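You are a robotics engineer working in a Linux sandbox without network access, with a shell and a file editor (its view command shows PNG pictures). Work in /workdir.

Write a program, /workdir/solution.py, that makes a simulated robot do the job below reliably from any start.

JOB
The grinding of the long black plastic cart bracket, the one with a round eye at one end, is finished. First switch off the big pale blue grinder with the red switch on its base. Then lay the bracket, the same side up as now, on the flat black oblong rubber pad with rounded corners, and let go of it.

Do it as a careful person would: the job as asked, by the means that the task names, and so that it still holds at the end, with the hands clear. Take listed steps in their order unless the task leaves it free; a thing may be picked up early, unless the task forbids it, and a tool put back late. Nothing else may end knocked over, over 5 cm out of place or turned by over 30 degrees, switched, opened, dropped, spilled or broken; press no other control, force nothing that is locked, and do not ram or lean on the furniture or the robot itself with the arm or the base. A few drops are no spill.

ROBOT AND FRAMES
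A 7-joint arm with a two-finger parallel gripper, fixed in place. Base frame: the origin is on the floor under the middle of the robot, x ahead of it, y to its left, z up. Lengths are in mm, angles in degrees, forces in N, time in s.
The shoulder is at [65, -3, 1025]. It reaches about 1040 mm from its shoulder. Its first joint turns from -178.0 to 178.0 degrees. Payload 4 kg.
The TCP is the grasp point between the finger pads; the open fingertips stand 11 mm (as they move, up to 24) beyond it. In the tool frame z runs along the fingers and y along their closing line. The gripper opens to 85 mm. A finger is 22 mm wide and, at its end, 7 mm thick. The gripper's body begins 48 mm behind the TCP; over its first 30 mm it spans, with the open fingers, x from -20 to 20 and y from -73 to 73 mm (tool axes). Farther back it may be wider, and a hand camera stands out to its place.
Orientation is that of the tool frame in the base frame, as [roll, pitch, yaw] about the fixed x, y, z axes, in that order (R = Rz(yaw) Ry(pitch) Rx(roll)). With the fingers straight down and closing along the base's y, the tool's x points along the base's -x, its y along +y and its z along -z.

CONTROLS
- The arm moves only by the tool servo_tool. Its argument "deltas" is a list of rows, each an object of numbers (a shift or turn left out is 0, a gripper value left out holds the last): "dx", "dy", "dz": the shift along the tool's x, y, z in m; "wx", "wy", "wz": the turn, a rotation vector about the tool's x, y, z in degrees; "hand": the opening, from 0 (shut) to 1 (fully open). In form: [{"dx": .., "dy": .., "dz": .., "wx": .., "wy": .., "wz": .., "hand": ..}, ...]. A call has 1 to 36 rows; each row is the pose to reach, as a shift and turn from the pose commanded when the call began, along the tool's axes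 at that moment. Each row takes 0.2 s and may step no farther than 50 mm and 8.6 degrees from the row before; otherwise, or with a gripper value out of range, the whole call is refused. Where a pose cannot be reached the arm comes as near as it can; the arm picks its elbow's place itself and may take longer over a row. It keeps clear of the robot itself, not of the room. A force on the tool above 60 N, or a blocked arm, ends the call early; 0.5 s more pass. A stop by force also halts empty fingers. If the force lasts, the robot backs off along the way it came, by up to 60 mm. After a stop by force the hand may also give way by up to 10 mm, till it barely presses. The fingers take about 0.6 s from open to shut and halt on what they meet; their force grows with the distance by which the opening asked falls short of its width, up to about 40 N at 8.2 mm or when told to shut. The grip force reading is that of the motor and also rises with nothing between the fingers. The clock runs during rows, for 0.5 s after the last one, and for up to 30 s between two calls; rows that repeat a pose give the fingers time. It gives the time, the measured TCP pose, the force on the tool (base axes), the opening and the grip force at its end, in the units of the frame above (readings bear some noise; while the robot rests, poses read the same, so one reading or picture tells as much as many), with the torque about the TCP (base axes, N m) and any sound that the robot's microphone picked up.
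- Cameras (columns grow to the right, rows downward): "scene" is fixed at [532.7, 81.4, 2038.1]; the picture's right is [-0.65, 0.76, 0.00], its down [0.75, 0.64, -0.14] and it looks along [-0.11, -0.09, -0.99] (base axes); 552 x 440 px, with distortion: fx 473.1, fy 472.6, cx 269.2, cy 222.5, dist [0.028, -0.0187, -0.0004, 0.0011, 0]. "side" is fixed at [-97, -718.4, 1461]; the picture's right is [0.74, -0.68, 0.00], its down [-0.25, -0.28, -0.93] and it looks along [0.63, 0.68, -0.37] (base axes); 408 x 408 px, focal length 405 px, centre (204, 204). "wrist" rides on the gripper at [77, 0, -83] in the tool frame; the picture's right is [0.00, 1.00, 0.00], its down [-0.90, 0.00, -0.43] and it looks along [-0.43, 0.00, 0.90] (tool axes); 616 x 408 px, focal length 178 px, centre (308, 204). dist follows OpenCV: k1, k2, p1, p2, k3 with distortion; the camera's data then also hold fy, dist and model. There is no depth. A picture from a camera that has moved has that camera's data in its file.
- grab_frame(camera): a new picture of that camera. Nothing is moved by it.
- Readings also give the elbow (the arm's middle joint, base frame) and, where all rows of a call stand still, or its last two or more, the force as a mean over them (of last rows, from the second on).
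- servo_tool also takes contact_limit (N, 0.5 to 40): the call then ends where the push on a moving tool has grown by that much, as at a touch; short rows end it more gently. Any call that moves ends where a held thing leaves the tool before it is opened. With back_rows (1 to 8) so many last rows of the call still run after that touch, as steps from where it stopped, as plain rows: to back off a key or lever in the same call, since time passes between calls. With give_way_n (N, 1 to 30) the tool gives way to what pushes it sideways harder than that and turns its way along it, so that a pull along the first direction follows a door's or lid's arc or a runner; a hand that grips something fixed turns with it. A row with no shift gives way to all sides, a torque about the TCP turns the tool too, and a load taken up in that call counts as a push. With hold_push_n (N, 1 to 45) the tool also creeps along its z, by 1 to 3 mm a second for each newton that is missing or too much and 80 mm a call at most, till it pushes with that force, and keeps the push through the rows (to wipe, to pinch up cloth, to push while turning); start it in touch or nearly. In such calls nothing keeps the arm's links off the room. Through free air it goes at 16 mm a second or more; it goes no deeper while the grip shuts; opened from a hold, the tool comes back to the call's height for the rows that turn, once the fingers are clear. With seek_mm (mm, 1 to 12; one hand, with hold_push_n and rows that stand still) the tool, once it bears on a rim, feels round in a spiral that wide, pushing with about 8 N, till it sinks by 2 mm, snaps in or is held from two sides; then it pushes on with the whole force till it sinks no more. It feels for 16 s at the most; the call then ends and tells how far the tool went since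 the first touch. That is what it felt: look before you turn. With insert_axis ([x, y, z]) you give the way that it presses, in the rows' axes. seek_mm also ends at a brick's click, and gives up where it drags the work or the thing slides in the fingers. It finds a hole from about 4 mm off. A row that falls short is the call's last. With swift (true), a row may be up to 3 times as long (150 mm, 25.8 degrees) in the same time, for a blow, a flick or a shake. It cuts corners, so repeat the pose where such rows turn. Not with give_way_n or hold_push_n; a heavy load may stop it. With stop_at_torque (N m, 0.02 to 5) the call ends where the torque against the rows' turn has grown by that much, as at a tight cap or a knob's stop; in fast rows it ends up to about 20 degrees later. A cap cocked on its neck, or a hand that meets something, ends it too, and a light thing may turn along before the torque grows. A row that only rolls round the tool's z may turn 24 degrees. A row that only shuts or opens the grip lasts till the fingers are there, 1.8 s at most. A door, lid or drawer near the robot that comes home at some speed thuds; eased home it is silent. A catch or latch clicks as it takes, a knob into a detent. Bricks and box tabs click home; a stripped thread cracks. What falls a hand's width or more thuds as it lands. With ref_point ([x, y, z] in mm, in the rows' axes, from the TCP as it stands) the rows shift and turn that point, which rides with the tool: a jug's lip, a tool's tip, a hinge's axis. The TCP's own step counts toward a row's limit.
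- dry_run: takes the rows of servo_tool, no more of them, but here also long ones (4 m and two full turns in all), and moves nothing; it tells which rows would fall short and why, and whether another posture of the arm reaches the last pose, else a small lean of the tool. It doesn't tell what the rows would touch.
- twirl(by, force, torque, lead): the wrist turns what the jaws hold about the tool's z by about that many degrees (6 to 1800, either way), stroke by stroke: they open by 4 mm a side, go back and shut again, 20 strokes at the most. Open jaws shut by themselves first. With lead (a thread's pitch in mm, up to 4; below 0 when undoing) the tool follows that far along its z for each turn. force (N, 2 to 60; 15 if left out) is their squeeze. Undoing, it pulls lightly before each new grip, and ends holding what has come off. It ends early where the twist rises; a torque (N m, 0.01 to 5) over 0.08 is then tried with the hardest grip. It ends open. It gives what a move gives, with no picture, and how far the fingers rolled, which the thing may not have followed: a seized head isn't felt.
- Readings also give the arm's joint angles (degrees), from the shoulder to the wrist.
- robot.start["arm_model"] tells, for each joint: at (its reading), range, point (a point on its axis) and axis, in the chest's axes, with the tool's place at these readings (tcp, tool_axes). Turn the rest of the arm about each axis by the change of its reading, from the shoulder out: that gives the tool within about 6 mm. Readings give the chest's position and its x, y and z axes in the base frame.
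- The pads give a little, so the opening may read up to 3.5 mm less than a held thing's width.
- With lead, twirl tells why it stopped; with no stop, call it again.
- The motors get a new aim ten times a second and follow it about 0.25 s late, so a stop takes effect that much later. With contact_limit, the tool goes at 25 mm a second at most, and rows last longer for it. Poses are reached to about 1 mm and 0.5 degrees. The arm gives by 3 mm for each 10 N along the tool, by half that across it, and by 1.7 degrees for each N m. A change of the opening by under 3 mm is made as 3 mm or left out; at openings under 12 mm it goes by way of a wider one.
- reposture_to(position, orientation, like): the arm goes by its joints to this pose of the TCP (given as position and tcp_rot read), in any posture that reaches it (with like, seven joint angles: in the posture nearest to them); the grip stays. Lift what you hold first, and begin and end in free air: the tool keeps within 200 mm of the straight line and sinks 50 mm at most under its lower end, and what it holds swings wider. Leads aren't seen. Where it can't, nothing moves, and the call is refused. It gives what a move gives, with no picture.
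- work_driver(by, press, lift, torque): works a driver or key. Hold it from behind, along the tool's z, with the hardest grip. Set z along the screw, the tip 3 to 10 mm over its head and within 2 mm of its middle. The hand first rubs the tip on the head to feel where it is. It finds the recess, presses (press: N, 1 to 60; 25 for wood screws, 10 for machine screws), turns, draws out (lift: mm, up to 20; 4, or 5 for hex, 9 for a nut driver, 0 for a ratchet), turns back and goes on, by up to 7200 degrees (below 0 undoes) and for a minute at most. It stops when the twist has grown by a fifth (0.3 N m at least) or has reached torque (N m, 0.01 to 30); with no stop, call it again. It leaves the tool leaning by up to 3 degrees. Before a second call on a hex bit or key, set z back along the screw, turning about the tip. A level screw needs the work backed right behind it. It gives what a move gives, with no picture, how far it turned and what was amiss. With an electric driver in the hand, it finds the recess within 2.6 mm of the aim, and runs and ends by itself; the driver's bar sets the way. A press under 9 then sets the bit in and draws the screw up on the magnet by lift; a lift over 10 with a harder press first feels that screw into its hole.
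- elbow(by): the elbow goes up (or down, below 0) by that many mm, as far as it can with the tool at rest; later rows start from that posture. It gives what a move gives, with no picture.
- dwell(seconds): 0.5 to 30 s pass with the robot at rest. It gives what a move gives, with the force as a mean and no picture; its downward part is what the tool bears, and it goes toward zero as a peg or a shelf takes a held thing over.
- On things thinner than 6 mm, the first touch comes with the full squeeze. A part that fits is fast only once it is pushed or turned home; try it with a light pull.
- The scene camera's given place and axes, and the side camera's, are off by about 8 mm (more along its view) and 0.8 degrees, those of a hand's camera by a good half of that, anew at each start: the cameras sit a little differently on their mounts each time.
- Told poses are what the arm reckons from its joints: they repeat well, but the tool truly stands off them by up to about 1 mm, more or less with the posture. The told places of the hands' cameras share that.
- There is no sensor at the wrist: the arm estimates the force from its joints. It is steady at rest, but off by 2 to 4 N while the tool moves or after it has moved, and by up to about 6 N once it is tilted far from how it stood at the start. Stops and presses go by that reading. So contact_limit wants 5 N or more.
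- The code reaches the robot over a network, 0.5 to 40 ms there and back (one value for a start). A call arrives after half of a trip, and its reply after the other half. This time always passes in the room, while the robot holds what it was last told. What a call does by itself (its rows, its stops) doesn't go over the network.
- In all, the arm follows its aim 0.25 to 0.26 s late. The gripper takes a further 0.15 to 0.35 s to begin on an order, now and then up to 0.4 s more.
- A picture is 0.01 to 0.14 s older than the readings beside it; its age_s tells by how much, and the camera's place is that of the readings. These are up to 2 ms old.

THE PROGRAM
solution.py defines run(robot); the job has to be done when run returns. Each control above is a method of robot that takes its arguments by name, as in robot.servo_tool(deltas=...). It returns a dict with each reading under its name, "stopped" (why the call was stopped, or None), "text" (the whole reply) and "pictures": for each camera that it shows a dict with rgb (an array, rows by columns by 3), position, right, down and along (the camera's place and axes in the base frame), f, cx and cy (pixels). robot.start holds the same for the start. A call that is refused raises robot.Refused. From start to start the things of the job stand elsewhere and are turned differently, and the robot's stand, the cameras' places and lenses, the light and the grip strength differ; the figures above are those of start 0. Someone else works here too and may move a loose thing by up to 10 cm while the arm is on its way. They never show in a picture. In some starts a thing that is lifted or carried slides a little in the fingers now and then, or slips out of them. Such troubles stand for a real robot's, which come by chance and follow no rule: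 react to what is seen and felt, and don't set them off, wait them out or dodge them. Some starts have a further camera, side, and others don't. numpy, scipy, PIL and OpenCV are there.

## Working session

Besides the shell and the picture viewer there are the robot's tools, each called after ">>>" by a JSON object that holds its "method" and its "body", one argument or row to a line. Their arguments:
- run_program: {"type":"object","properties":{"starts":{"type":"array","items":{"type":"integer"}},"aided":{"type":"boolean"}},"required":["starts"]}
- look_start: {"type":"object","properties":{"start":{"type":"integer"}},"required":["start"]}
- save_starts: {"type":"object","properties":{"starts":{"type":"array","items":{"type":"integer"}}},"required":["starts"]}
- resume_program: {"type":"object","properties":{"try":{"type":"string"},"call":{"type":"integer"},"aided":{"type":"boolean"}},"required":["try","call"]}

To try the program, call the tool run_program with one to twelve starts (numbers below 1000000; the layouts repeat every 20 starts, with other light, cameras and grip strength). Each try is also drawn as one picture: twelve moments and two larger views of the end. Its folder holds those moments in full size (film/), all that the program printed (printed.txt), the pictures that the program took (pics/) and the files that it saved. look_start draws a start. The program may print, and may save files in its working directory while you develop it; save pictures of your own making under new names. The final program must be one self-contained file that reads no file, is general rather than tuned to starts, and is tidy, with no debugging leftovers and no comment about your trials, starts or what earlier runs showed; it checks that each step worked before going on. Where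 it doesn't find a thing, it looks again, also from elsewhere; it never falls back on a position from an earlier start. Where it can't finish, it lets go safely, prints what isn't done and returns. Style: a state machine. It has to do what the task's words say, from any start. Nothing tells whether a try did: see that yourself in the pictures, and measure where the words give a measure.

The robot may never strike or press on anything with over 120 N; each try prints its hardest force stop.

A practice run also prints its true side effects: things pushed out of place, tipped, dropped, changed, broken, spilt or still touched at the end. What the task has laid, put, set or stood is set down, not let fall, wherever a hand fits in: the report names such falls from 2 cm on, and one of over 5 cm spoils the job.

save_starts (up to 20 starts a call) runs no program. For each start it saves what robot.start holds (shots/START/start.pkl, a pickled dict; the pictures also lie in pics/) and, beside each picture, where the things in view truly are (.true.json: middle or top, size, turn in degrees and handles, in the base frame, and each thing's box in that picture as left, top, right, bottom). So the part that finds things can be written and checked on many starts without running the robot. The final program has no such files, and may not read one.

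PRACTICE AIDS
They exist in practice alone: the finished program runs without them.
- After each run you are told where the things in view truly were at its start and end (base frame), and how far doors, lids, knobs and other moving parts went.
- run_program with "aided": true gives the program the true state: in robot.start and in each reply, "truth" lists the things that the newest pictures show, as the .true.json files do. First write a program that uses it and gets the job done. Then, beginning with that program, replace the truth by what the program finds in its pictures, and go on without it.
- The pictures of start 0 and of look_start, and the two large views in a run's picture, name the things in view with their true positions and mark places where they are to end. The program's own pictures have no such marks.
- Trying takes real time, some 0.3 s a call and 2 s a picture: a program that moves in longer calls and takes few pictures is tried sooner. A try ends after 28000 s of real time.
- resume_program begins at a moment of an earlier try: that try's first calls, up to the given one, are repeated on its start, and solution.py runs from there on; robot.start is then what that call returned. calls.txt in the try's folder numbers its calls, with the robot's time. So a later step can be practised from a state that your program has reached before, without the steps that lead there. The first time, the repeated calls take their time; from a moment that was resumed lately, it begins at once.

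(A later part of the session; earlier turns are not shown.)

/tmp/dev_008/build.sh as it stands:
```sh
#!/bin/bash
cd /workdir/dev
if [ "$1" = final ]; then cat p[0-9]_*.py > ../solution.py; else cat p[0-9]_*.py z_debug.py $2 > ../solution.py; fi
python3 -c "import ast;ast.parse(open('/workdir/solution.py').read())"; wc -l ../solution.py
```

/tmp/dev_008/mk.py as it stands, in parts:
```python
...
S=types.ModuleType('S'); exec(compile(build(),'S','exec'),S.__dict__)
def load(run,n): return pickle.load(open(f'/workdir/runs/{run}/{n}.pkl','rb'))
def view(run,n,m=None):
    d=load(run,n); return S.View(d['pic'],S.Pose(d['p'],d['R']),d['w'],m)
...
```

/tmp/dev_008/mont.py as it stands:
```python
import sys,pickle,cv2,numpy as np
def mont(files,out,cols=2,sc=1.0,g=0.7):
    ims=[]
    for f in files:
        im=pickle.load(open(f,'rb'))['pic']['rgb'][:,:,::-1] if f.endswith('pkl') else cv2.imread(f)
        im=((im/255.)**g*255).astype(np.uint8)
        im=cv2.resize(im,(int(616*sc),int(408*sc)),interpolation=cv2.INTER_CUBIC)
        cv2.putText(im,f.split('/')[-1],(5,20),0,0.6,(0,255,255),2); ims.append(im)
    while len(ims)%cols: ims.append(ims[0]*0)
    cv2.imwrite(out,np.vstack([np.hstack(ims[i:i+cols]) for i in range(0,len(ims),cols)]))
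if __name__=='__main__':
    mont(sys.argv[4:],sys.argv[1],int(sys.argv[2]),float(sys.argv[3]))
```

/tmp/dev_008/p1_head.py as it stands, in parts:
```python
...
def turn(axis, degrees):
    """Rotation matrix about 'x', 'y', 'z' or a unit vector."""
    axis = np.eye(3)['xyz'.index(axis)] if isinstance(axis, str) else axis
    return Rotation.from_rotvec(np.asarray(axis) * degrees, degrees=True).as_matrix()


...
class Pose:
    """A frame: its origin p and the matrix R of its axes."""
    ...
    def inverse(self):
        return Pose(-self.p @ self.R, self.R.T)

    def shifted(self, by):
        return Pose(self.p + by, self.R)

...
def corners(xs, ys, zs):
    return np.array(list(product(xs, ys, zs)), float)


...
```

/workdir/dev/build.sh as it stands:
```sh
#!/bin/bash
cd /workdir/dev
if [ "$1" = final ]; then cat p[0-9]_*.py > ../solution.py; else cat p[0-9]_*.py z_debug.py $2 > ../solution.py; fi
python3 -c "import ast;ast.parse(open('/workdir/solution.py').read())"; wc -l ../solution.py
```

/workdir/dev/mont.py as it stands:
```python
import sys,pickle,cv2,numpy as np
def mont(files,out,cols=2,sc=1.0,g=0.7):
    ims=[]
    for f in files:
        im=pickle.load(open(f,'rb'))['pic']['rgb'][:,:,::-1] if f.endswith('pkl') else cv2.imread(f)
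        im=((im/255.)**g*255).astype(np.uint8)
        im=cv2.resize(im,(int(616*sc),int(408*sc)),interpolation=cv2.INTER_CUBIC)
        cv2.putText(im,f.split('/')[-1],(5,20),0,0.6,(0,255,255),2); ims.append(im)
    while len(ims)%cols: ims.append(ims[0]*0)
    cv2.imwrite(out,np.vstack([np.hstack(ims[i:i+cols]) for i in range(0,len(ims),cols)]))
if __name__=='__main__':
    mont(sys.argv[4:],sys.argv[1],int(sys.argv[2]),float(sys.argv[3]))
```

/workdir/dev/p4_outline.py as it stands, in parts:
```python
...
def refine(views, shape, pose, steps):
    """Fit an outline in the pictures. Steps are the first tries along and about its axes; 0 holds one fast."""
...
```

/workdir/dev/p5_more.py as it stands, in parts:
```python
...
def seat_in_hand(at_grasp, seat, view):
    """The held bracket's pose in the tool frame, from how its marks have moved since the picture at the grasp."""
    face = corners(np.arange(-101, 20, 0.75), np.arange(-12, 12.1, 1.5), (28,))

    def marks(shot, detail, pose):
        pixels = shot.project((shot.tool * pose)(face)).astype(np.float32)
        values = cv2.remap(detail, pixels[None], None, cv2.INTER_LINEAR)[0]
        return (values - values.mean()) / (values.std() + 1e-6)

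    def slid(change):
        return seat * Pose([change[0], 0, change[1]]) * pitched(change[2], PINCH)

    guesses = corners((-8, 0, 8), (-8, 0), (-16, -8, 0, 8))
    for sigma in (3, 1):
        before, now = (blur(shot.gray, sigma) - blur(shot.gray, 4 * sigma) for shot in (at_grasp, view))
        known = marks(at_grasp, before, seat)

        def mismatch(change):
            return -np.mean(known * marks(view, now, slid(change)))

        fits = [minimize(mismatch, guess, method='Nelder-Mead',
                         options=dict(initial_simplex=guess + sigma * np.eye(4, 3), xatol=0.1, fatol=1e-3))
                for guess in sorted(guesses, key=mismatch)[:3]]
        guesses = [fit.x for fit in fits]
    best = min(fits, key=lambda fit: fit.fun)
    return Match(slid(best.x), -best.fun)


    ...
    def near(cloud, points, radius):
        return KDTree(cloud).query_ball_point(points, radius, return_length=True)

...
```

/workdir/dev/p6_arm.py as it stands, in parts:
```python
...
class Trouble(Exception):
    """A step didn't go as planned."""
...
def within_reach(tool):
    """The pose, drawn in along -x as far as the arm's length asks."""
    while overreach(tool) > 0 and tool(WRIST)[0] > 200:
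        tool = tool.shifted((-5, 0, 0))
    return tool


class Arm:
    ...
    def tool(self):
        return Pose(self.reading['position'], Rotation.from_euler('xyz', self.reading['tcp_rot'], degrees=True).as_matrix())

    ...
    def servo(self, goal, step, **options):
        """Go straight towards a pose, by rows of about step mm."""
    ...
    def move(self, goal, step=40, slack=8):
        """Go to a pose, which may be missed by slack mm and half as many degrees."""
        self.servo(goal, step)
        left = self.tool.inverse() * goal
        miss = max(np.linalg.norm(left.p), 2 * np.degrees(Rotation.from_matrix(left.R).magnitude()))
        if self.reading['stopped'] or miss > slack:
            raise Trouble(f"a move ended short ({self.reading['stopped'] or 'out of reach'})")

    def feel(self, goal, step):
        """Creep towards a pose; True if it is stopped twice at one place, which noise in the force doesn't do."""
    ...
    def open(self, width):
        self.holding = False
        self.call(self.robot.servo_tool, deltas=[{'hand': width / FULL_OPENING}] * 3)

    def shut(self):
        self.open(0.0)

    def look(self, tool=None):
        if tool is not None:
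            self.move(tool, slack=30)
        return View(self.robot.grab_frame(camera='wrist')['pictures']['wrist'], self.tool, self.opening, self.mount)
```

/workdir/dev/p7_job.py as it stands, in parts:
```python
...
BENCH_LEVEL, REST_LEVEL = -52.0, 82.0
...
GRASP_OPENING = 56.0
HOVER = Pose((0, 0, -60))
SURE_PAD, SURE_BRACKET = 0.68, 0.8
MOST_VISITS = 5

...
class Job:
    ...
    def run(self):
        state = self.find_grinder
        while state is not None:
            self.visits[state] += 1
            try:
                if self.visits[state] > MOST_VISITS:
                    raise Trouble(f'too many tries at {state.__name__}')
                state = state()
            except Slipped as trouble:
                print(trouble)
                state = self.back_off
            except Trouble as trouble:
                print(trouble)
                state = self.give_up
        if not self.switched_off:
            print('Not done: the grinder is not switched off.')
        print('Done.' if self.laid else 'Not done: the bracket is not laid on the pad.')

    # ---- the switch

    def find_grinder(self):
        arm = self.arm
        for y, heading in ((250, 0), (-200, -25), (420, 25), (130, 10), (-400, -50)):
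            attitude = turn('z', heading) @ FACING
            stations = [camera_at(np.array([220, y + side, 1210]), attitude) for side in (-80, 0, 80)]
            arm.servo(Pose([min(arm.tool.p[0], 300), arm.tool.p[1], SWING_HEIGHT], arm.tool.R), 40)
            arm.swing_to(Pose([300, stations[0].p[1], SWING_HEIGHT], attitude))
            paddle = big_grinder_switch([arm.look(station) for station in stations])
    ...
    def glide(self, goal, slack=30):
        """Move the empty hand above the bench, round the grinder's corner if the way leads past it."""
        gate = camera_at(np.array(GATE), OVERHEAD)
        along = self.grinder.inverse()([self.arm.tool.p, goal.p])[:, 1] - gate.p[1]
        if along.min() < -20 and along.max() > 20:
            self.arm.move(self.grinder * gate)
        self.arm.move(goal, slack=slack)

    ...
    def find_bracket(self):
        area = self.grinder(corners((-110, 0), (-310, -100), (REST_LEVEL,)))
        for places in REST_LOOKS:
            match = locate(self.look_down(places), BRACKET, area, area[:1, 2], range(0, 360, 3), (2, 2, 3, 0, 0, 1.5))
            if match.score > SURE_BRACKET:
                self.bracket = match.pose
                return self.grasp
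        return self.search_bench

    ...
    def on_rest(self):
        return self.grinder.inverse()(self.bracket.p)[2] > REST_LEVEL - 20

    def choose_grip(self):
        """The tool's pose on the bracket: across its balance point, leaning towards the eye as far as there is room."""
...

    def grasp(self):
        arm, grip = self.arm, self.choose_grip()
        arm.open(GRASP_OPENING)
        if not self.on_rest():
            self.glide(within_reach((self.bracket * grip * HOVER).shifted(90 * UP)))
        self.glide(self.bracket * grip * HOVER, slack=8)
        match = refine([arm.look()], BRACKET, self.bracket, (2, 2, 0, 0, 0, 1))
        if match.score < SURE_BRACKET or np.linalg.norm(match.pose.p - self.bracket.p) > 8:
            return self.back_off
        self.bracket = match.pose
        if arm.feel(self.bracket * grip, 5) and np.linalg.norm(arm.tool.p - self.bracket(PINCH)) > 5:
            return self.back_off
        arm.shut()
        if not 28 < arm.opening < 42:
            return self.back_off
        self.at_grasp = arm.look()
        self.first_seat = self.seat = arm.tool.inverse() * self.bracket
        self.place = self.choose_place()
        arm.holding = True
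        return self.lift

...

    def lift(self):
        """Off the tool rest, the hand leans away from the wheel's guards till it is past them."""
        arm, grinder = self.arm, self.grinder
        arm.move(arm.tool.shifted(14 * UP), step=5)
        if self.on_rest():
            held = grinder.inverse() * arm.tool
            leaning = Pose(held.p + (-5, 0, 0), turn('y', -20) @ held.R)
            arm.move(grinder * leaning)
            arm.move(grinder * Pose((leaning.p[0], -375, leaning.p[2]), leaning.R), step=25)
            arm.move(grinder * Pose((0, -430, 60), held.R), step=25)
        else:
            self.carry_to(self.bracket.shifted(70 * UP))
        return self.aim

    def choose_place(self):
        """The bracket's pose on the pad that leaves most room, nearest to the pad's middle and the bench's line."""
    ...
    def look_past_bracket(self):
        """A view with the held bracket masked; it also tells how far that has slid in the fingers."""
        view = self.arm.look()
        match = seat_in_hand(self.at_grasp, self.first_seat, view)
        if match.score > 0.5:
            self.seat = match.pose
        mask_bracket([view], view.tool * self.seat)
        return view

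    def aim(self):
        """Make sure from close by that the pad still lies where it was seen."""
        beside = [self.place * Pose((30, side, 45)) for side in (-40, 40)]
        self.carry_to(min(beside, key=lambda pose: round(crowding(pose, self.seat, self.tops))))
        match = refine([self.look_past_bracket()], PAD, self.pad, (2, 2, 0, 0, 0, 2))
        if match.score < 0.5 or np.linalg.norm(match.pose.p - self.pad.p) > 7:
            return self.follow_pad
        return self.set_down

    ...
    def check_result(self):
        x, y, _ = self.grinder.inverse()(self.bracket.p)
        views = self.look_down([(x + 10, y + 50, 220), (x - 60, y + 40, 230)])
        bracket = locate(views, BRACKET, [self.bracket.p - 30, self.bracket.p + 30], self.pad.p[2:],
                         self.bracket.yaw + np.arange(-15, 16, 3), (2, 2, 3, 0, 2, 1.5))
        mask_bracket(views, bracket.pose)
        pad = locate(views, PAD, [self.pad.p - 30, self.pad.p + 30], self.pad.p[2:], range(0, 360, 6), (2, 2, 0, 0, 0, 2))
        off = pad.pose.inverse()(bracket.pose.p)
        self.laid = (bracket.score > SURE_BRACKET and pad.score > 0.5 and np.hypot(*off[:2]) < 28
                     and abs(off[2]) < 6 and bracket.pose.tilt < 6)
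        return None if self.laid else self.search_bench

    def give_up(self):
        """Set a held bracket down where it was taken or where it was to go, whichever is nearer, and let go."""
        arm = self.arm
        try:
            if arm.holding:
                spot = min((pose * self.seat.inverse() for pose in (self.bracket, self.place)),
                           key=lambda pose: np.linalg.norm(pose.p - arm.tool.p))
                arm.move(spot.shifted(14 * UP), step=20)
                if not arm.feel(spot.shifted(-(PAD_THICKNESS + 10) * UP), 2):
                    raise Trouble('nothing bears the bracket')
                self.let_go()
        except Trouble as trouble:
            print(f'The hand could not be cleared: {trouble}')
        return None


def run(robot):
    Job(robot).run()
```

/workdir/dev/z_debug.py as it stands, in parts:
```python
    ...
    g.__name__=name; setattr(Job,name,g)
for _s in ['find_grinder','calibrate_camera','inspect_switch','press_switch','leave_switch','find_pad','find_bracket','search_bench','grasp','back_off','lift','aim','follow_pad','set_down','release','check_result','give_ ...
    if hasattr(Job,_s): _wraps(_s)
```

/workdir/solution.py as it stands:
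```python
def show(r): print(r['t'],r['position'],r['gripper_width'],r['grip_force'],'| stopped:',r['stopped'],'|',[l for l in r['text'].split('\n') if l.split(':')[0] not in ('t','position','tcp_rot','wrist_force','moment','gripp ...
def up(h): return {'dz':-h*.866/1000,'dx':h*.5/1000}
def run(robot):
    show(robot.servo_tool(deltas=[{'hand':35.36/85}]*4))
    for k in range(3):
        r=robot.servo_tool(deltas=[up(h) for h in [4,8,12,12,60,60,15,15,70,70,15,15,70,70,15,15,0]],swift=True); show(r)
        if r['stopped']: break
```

```bash
cd /workdir/dev; cat > t18.py <<'E'
from mk import *
import re,time
for run in sorted(glob.glob('/workdir/runs/009_start*')):
    run=run.split('/')[-1]; L=open(f'/workdir/runs/{run}/log.txt').read()
    g=re.search(r'# refine bracket \S+ (\[.*?\]) yaw (\S+)',L); B=S.Pose(eval(g[1]),S.turn('z',float(g[2])))
    v=view(run,'v20',load(run,'v20')['m']); out=[]
    for dx,dy in ((0,0),(15,0),(-15,0),(40,0),(-40,0),(0,6)):
        P=B*S.Pose((dx,dy,0)); m=S.refine([v],S.BRACKET,P,(2,2,0,0,0,1)); out.append('%.2f/%.0f'%(m.score,np.linalg.norm(m.pose.p-P.p)))
    print(run,out)
E
python3 t18.py; python3 mont.py /workdir/pics/b.png 2 1.0 ../runs/009_start39/v{19,20,21,22}.pkl
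```

```text
009_start25 ['0.86/1', '0.78/9', '0.73/3', '0.52/2', '0.64/5', '0.67/1']
009_start28 ['0.86/0', '0.70/1', '0.67/2', '0.67/7', '0.51/1', '0.48/1']
009_start29 ['0.84/1', '0.68/2', '0.66/1', '0.54/2', '0.52/1', '0.64/1']
009_start31 ['0.88/1', '0.77/7', '0.75/3', '0.70/7', '0.61/5', '0.68/2']
009_start35 ['0.89/1', '0.67/6', '0.64/0', '0.48/2', '0.49/4', '0.49/1']
009_start37 ['0.84/1', '0.71/6', '0.72/2', '0.60/3', '0.44/0', '0.50/1']
009_start38 ['0.88/1', '0.78/10', '0.73/3', '0.66/8', '0.62/4', '0.49/0']
009_start39 ['0.86/3', '0.73/3', '0.70/1', '0.72/10', '0.52/1', '0.45/0']
```

View /workdir/pics/b.png

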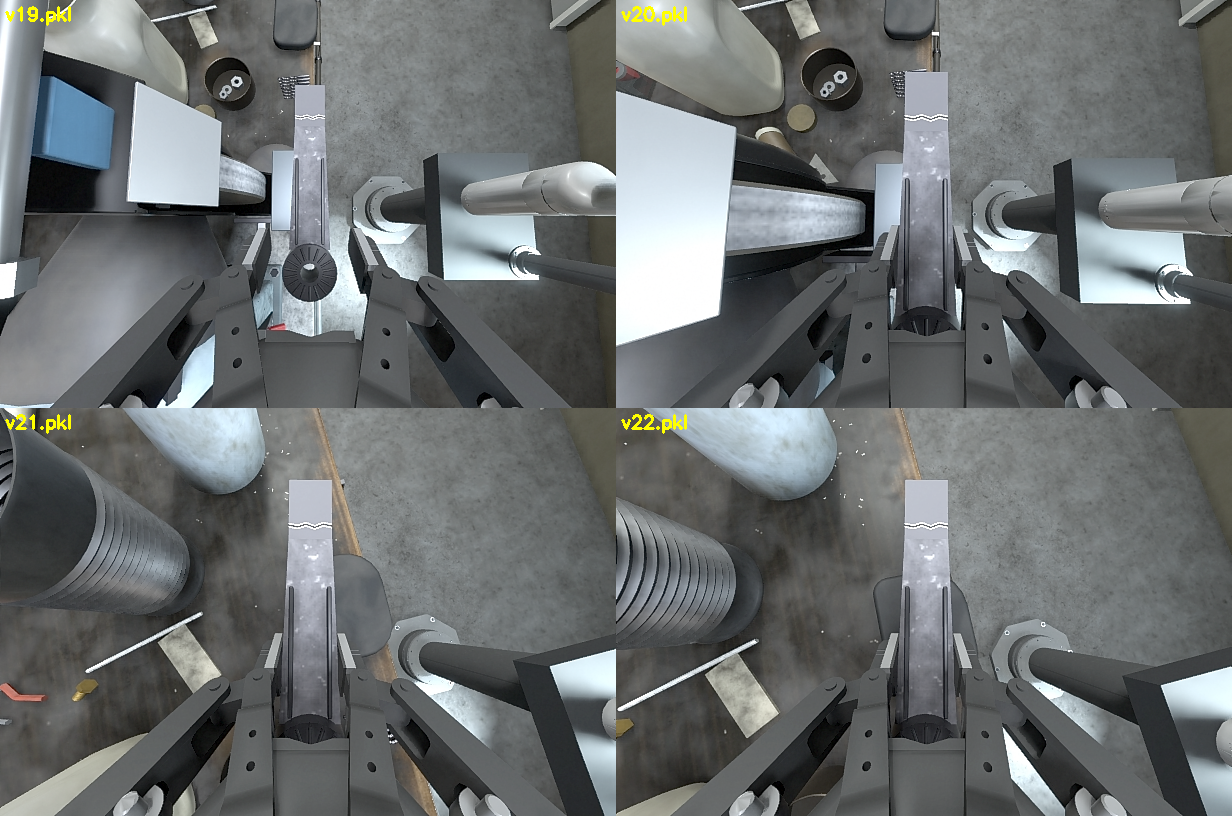

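```bash
cd /workdir/dev; python3 - <<'E'
def sub(f,a,b):
    s=open(f).read(); assert s.count(a)==1,(f,a,s.count(a)); open(f,'w').write(s.replace(a,b))
f='p7_job.py'
sub(f,"SURE_PAD, SURE_BRACKET = 0.68, 0.8\nMOST_VISITS = 5","SURE_PAD, SURE_BRACKET, SURE_IN_PART = 0.68, 0.74, 0.5\nMOST_VISITS = 6")
sub(f,'''            except Slipped as trouble:
                print(trouble)
                state = self.back_off
            except Trouble as trouble:
                print(trouble)
                state = self.give_up
''','''            except Trouble as trouble:
                print(f'{state.__name__}: {trouble}')
                state = self.remedy(state, trouble)
''')
sub(f,'''    # ---- the switch
''','''    def remedy(self, state, trouble):
        """The state that follows on a trouble."""
        if state == self.give_up:
            return None
        if isinstance(trouble, Slipped):
            return self.back_off
        return self.put_aside if self.arm.holding and state != self.put_aside else self.give_up

    # ---- the switch
''')
sub(f,"raise Trouble(f'too many tries at {state.__name__}')","raise Trouble('too many tries')")
s=open(f).read()
a=s.index('    def grasp(self):'); b=s.index('    def lift(self):')
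s=s[:a]+'''    def confirm_bracket(self, view):
        """Whether the bracket still lies where it was found; its pose is taken anew from this closer view."""
        expected = self.bracket
        self.bracket, score = refine([view], BRACKET, expected, (2, 2, 0, 0, 0, 1))
        return score > SURE_BRACKET and np.linalg.norm(self.bracket.p - expected.p) < 8

    def grasp(self):
        arm, grip = self.arm, self.choose_grip()
        arm.open(GRASP_OPENING)
        if not self.on_rest():
            self.glide(within_reach((self.bracket * grip * HOVER).shifted(90 * UP)))
        self.glide(self.bracket * grip * HOVER, slack=8)
        if not self.confirm_bracket(arm.look()):
            return self.back_off
        if arm.feel(self.bracket * grip, 5) and np.linalg.norm(arm.tool.p - self.bracket(PINCH)) > 5:
            return self.back_off
        arm.shut()
        self.at_grasp = arm.look()
        if not (28 < arm.opening < 42 and self.confirm_bracket(self.at_grasp)):
            return self.back_off
        self.first_seat = self.seat = arm.tool.inverse() * self.bracket
        self.place = self.choose_place()
        arm.holding = True
        return self.lift

    def let_go(self):
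        self.arm.open(GRASP_OPENING)
        self.arm.move(within_reach(self.arm.tool * Pose((0, 0, -80))), step=20, slack=30)
        self.arm.open(FULL_OPENING)

'''+s[b:]
a=s.index('    def give_up(self):'); b=s.index('def run(robot):')
s=s[:a]+'''    # ---- after a trouble

    def back_off(self):
        self.let_go()
        return self.find_bracket

    def put_aside(self):
        """Set the held bracket down where it was taken or where it was to go, whichever is nearer."""
        arm = self.arm
        spot = min((pose * self.seat.inverse() for pose in (self.bracket, self.place)),
                   key=lambda pose: np.linalg.norm(pose.p - arm.tool.p))
        arm.move(spot.shifted(14 * UP), step=20, slack=30)
        if not arm.feel(spot.shifted(-(PAD_THICKNESS + 10) * UP), 2):
            raise Trouble('nothing bears the bracket, so it stays in the hand')
        self.let_go()
        return self.find_bracket if self.visits[self.put_aside] < 3 else None

    def give_up(self):
        """Draw the empty hand back from whatever it is near."""
        if not self.arm.holding:
            self.arm.servo(within_reach(self.arm.tool * HOVER), 20)
        return None


'''+s[b:]
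s=s.replace('''        area = self.grinder(corners((-110, 0), (-310, -100), (REST_LEVEL,)))
''','''        area = self.grinder(corners((-110, 0), (-310, -100), (REST_LEVEL,)))
''')
s=s.replace("return None if self.laid else self.search_bench","return None if self.laid else self.find_bracket")
s=s.replace("if match.score > 0.5:\n            self.seat","if match.score > SURE_IN_PART:\n            self.seat")
s=s.replace("if match.score < 0.5 or","if match.score < SURE_IN_PART or").replace("pad.score > 0.5 and","pad.score > SURE_IN_PART and")
open(f,'w').write(s)
sub('p5_more.py',"guesses = corners((-8, 0, 8), (-8, 0), (-16, -8, 0, 8))","guesses = corners(range(-16, 17, 8), (-8, 0), range(-24, 25, 8))")
sub('z_debug.py',"'release',","'put_aside',")
E
sed -n '/def find_pad/,/def search_bench/p' p7_job.py
```

```text
    def find_pad(self):
        area = self.grinder(corners((-70, 350), (-850, -280), (BENCH_LEVEL + PAD_THICKNESS,)))
        for places in BENCH_LOOKS:
            views = self.look_down(places)
            if self.bracket is not None:
                mask_bracket(views, self.bracket)
            match = locate(views, PAD, area, area[:1, 2], range(0, 360, 6), (2, 2, 2, 0, 0, 2))
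            if match.score > SURE_PAD:
                self.pad = match.pose
                self.tops = np.concatenate([clutter(views, self.pad), self.grinder(GRINDER_TOPS)])
                return self.find_bracket if self.bracket is None else self.grasp
        raise Trouble('the pad was not found')

    def find_bracket(self):
        area = self.grinder(corners((-110, 0), (-310, -100), (REST_LEVEL,)))
        for places in REST_LOOKS:
            match = locate(self.look_down(places), BRACKET, area, area[:1, 2], range(0, 360, 3), (2, 2, 3, 0, 0, 1.5))
            if match.score > SURE_BRACKET:
                self.bracket = match.pose
                return self.grasp
        return self.search_bench

    def search_bench(self):
```

```bash
cd /workdir/dev; ./build.sh
```

```text
1012 ../solution.py
```

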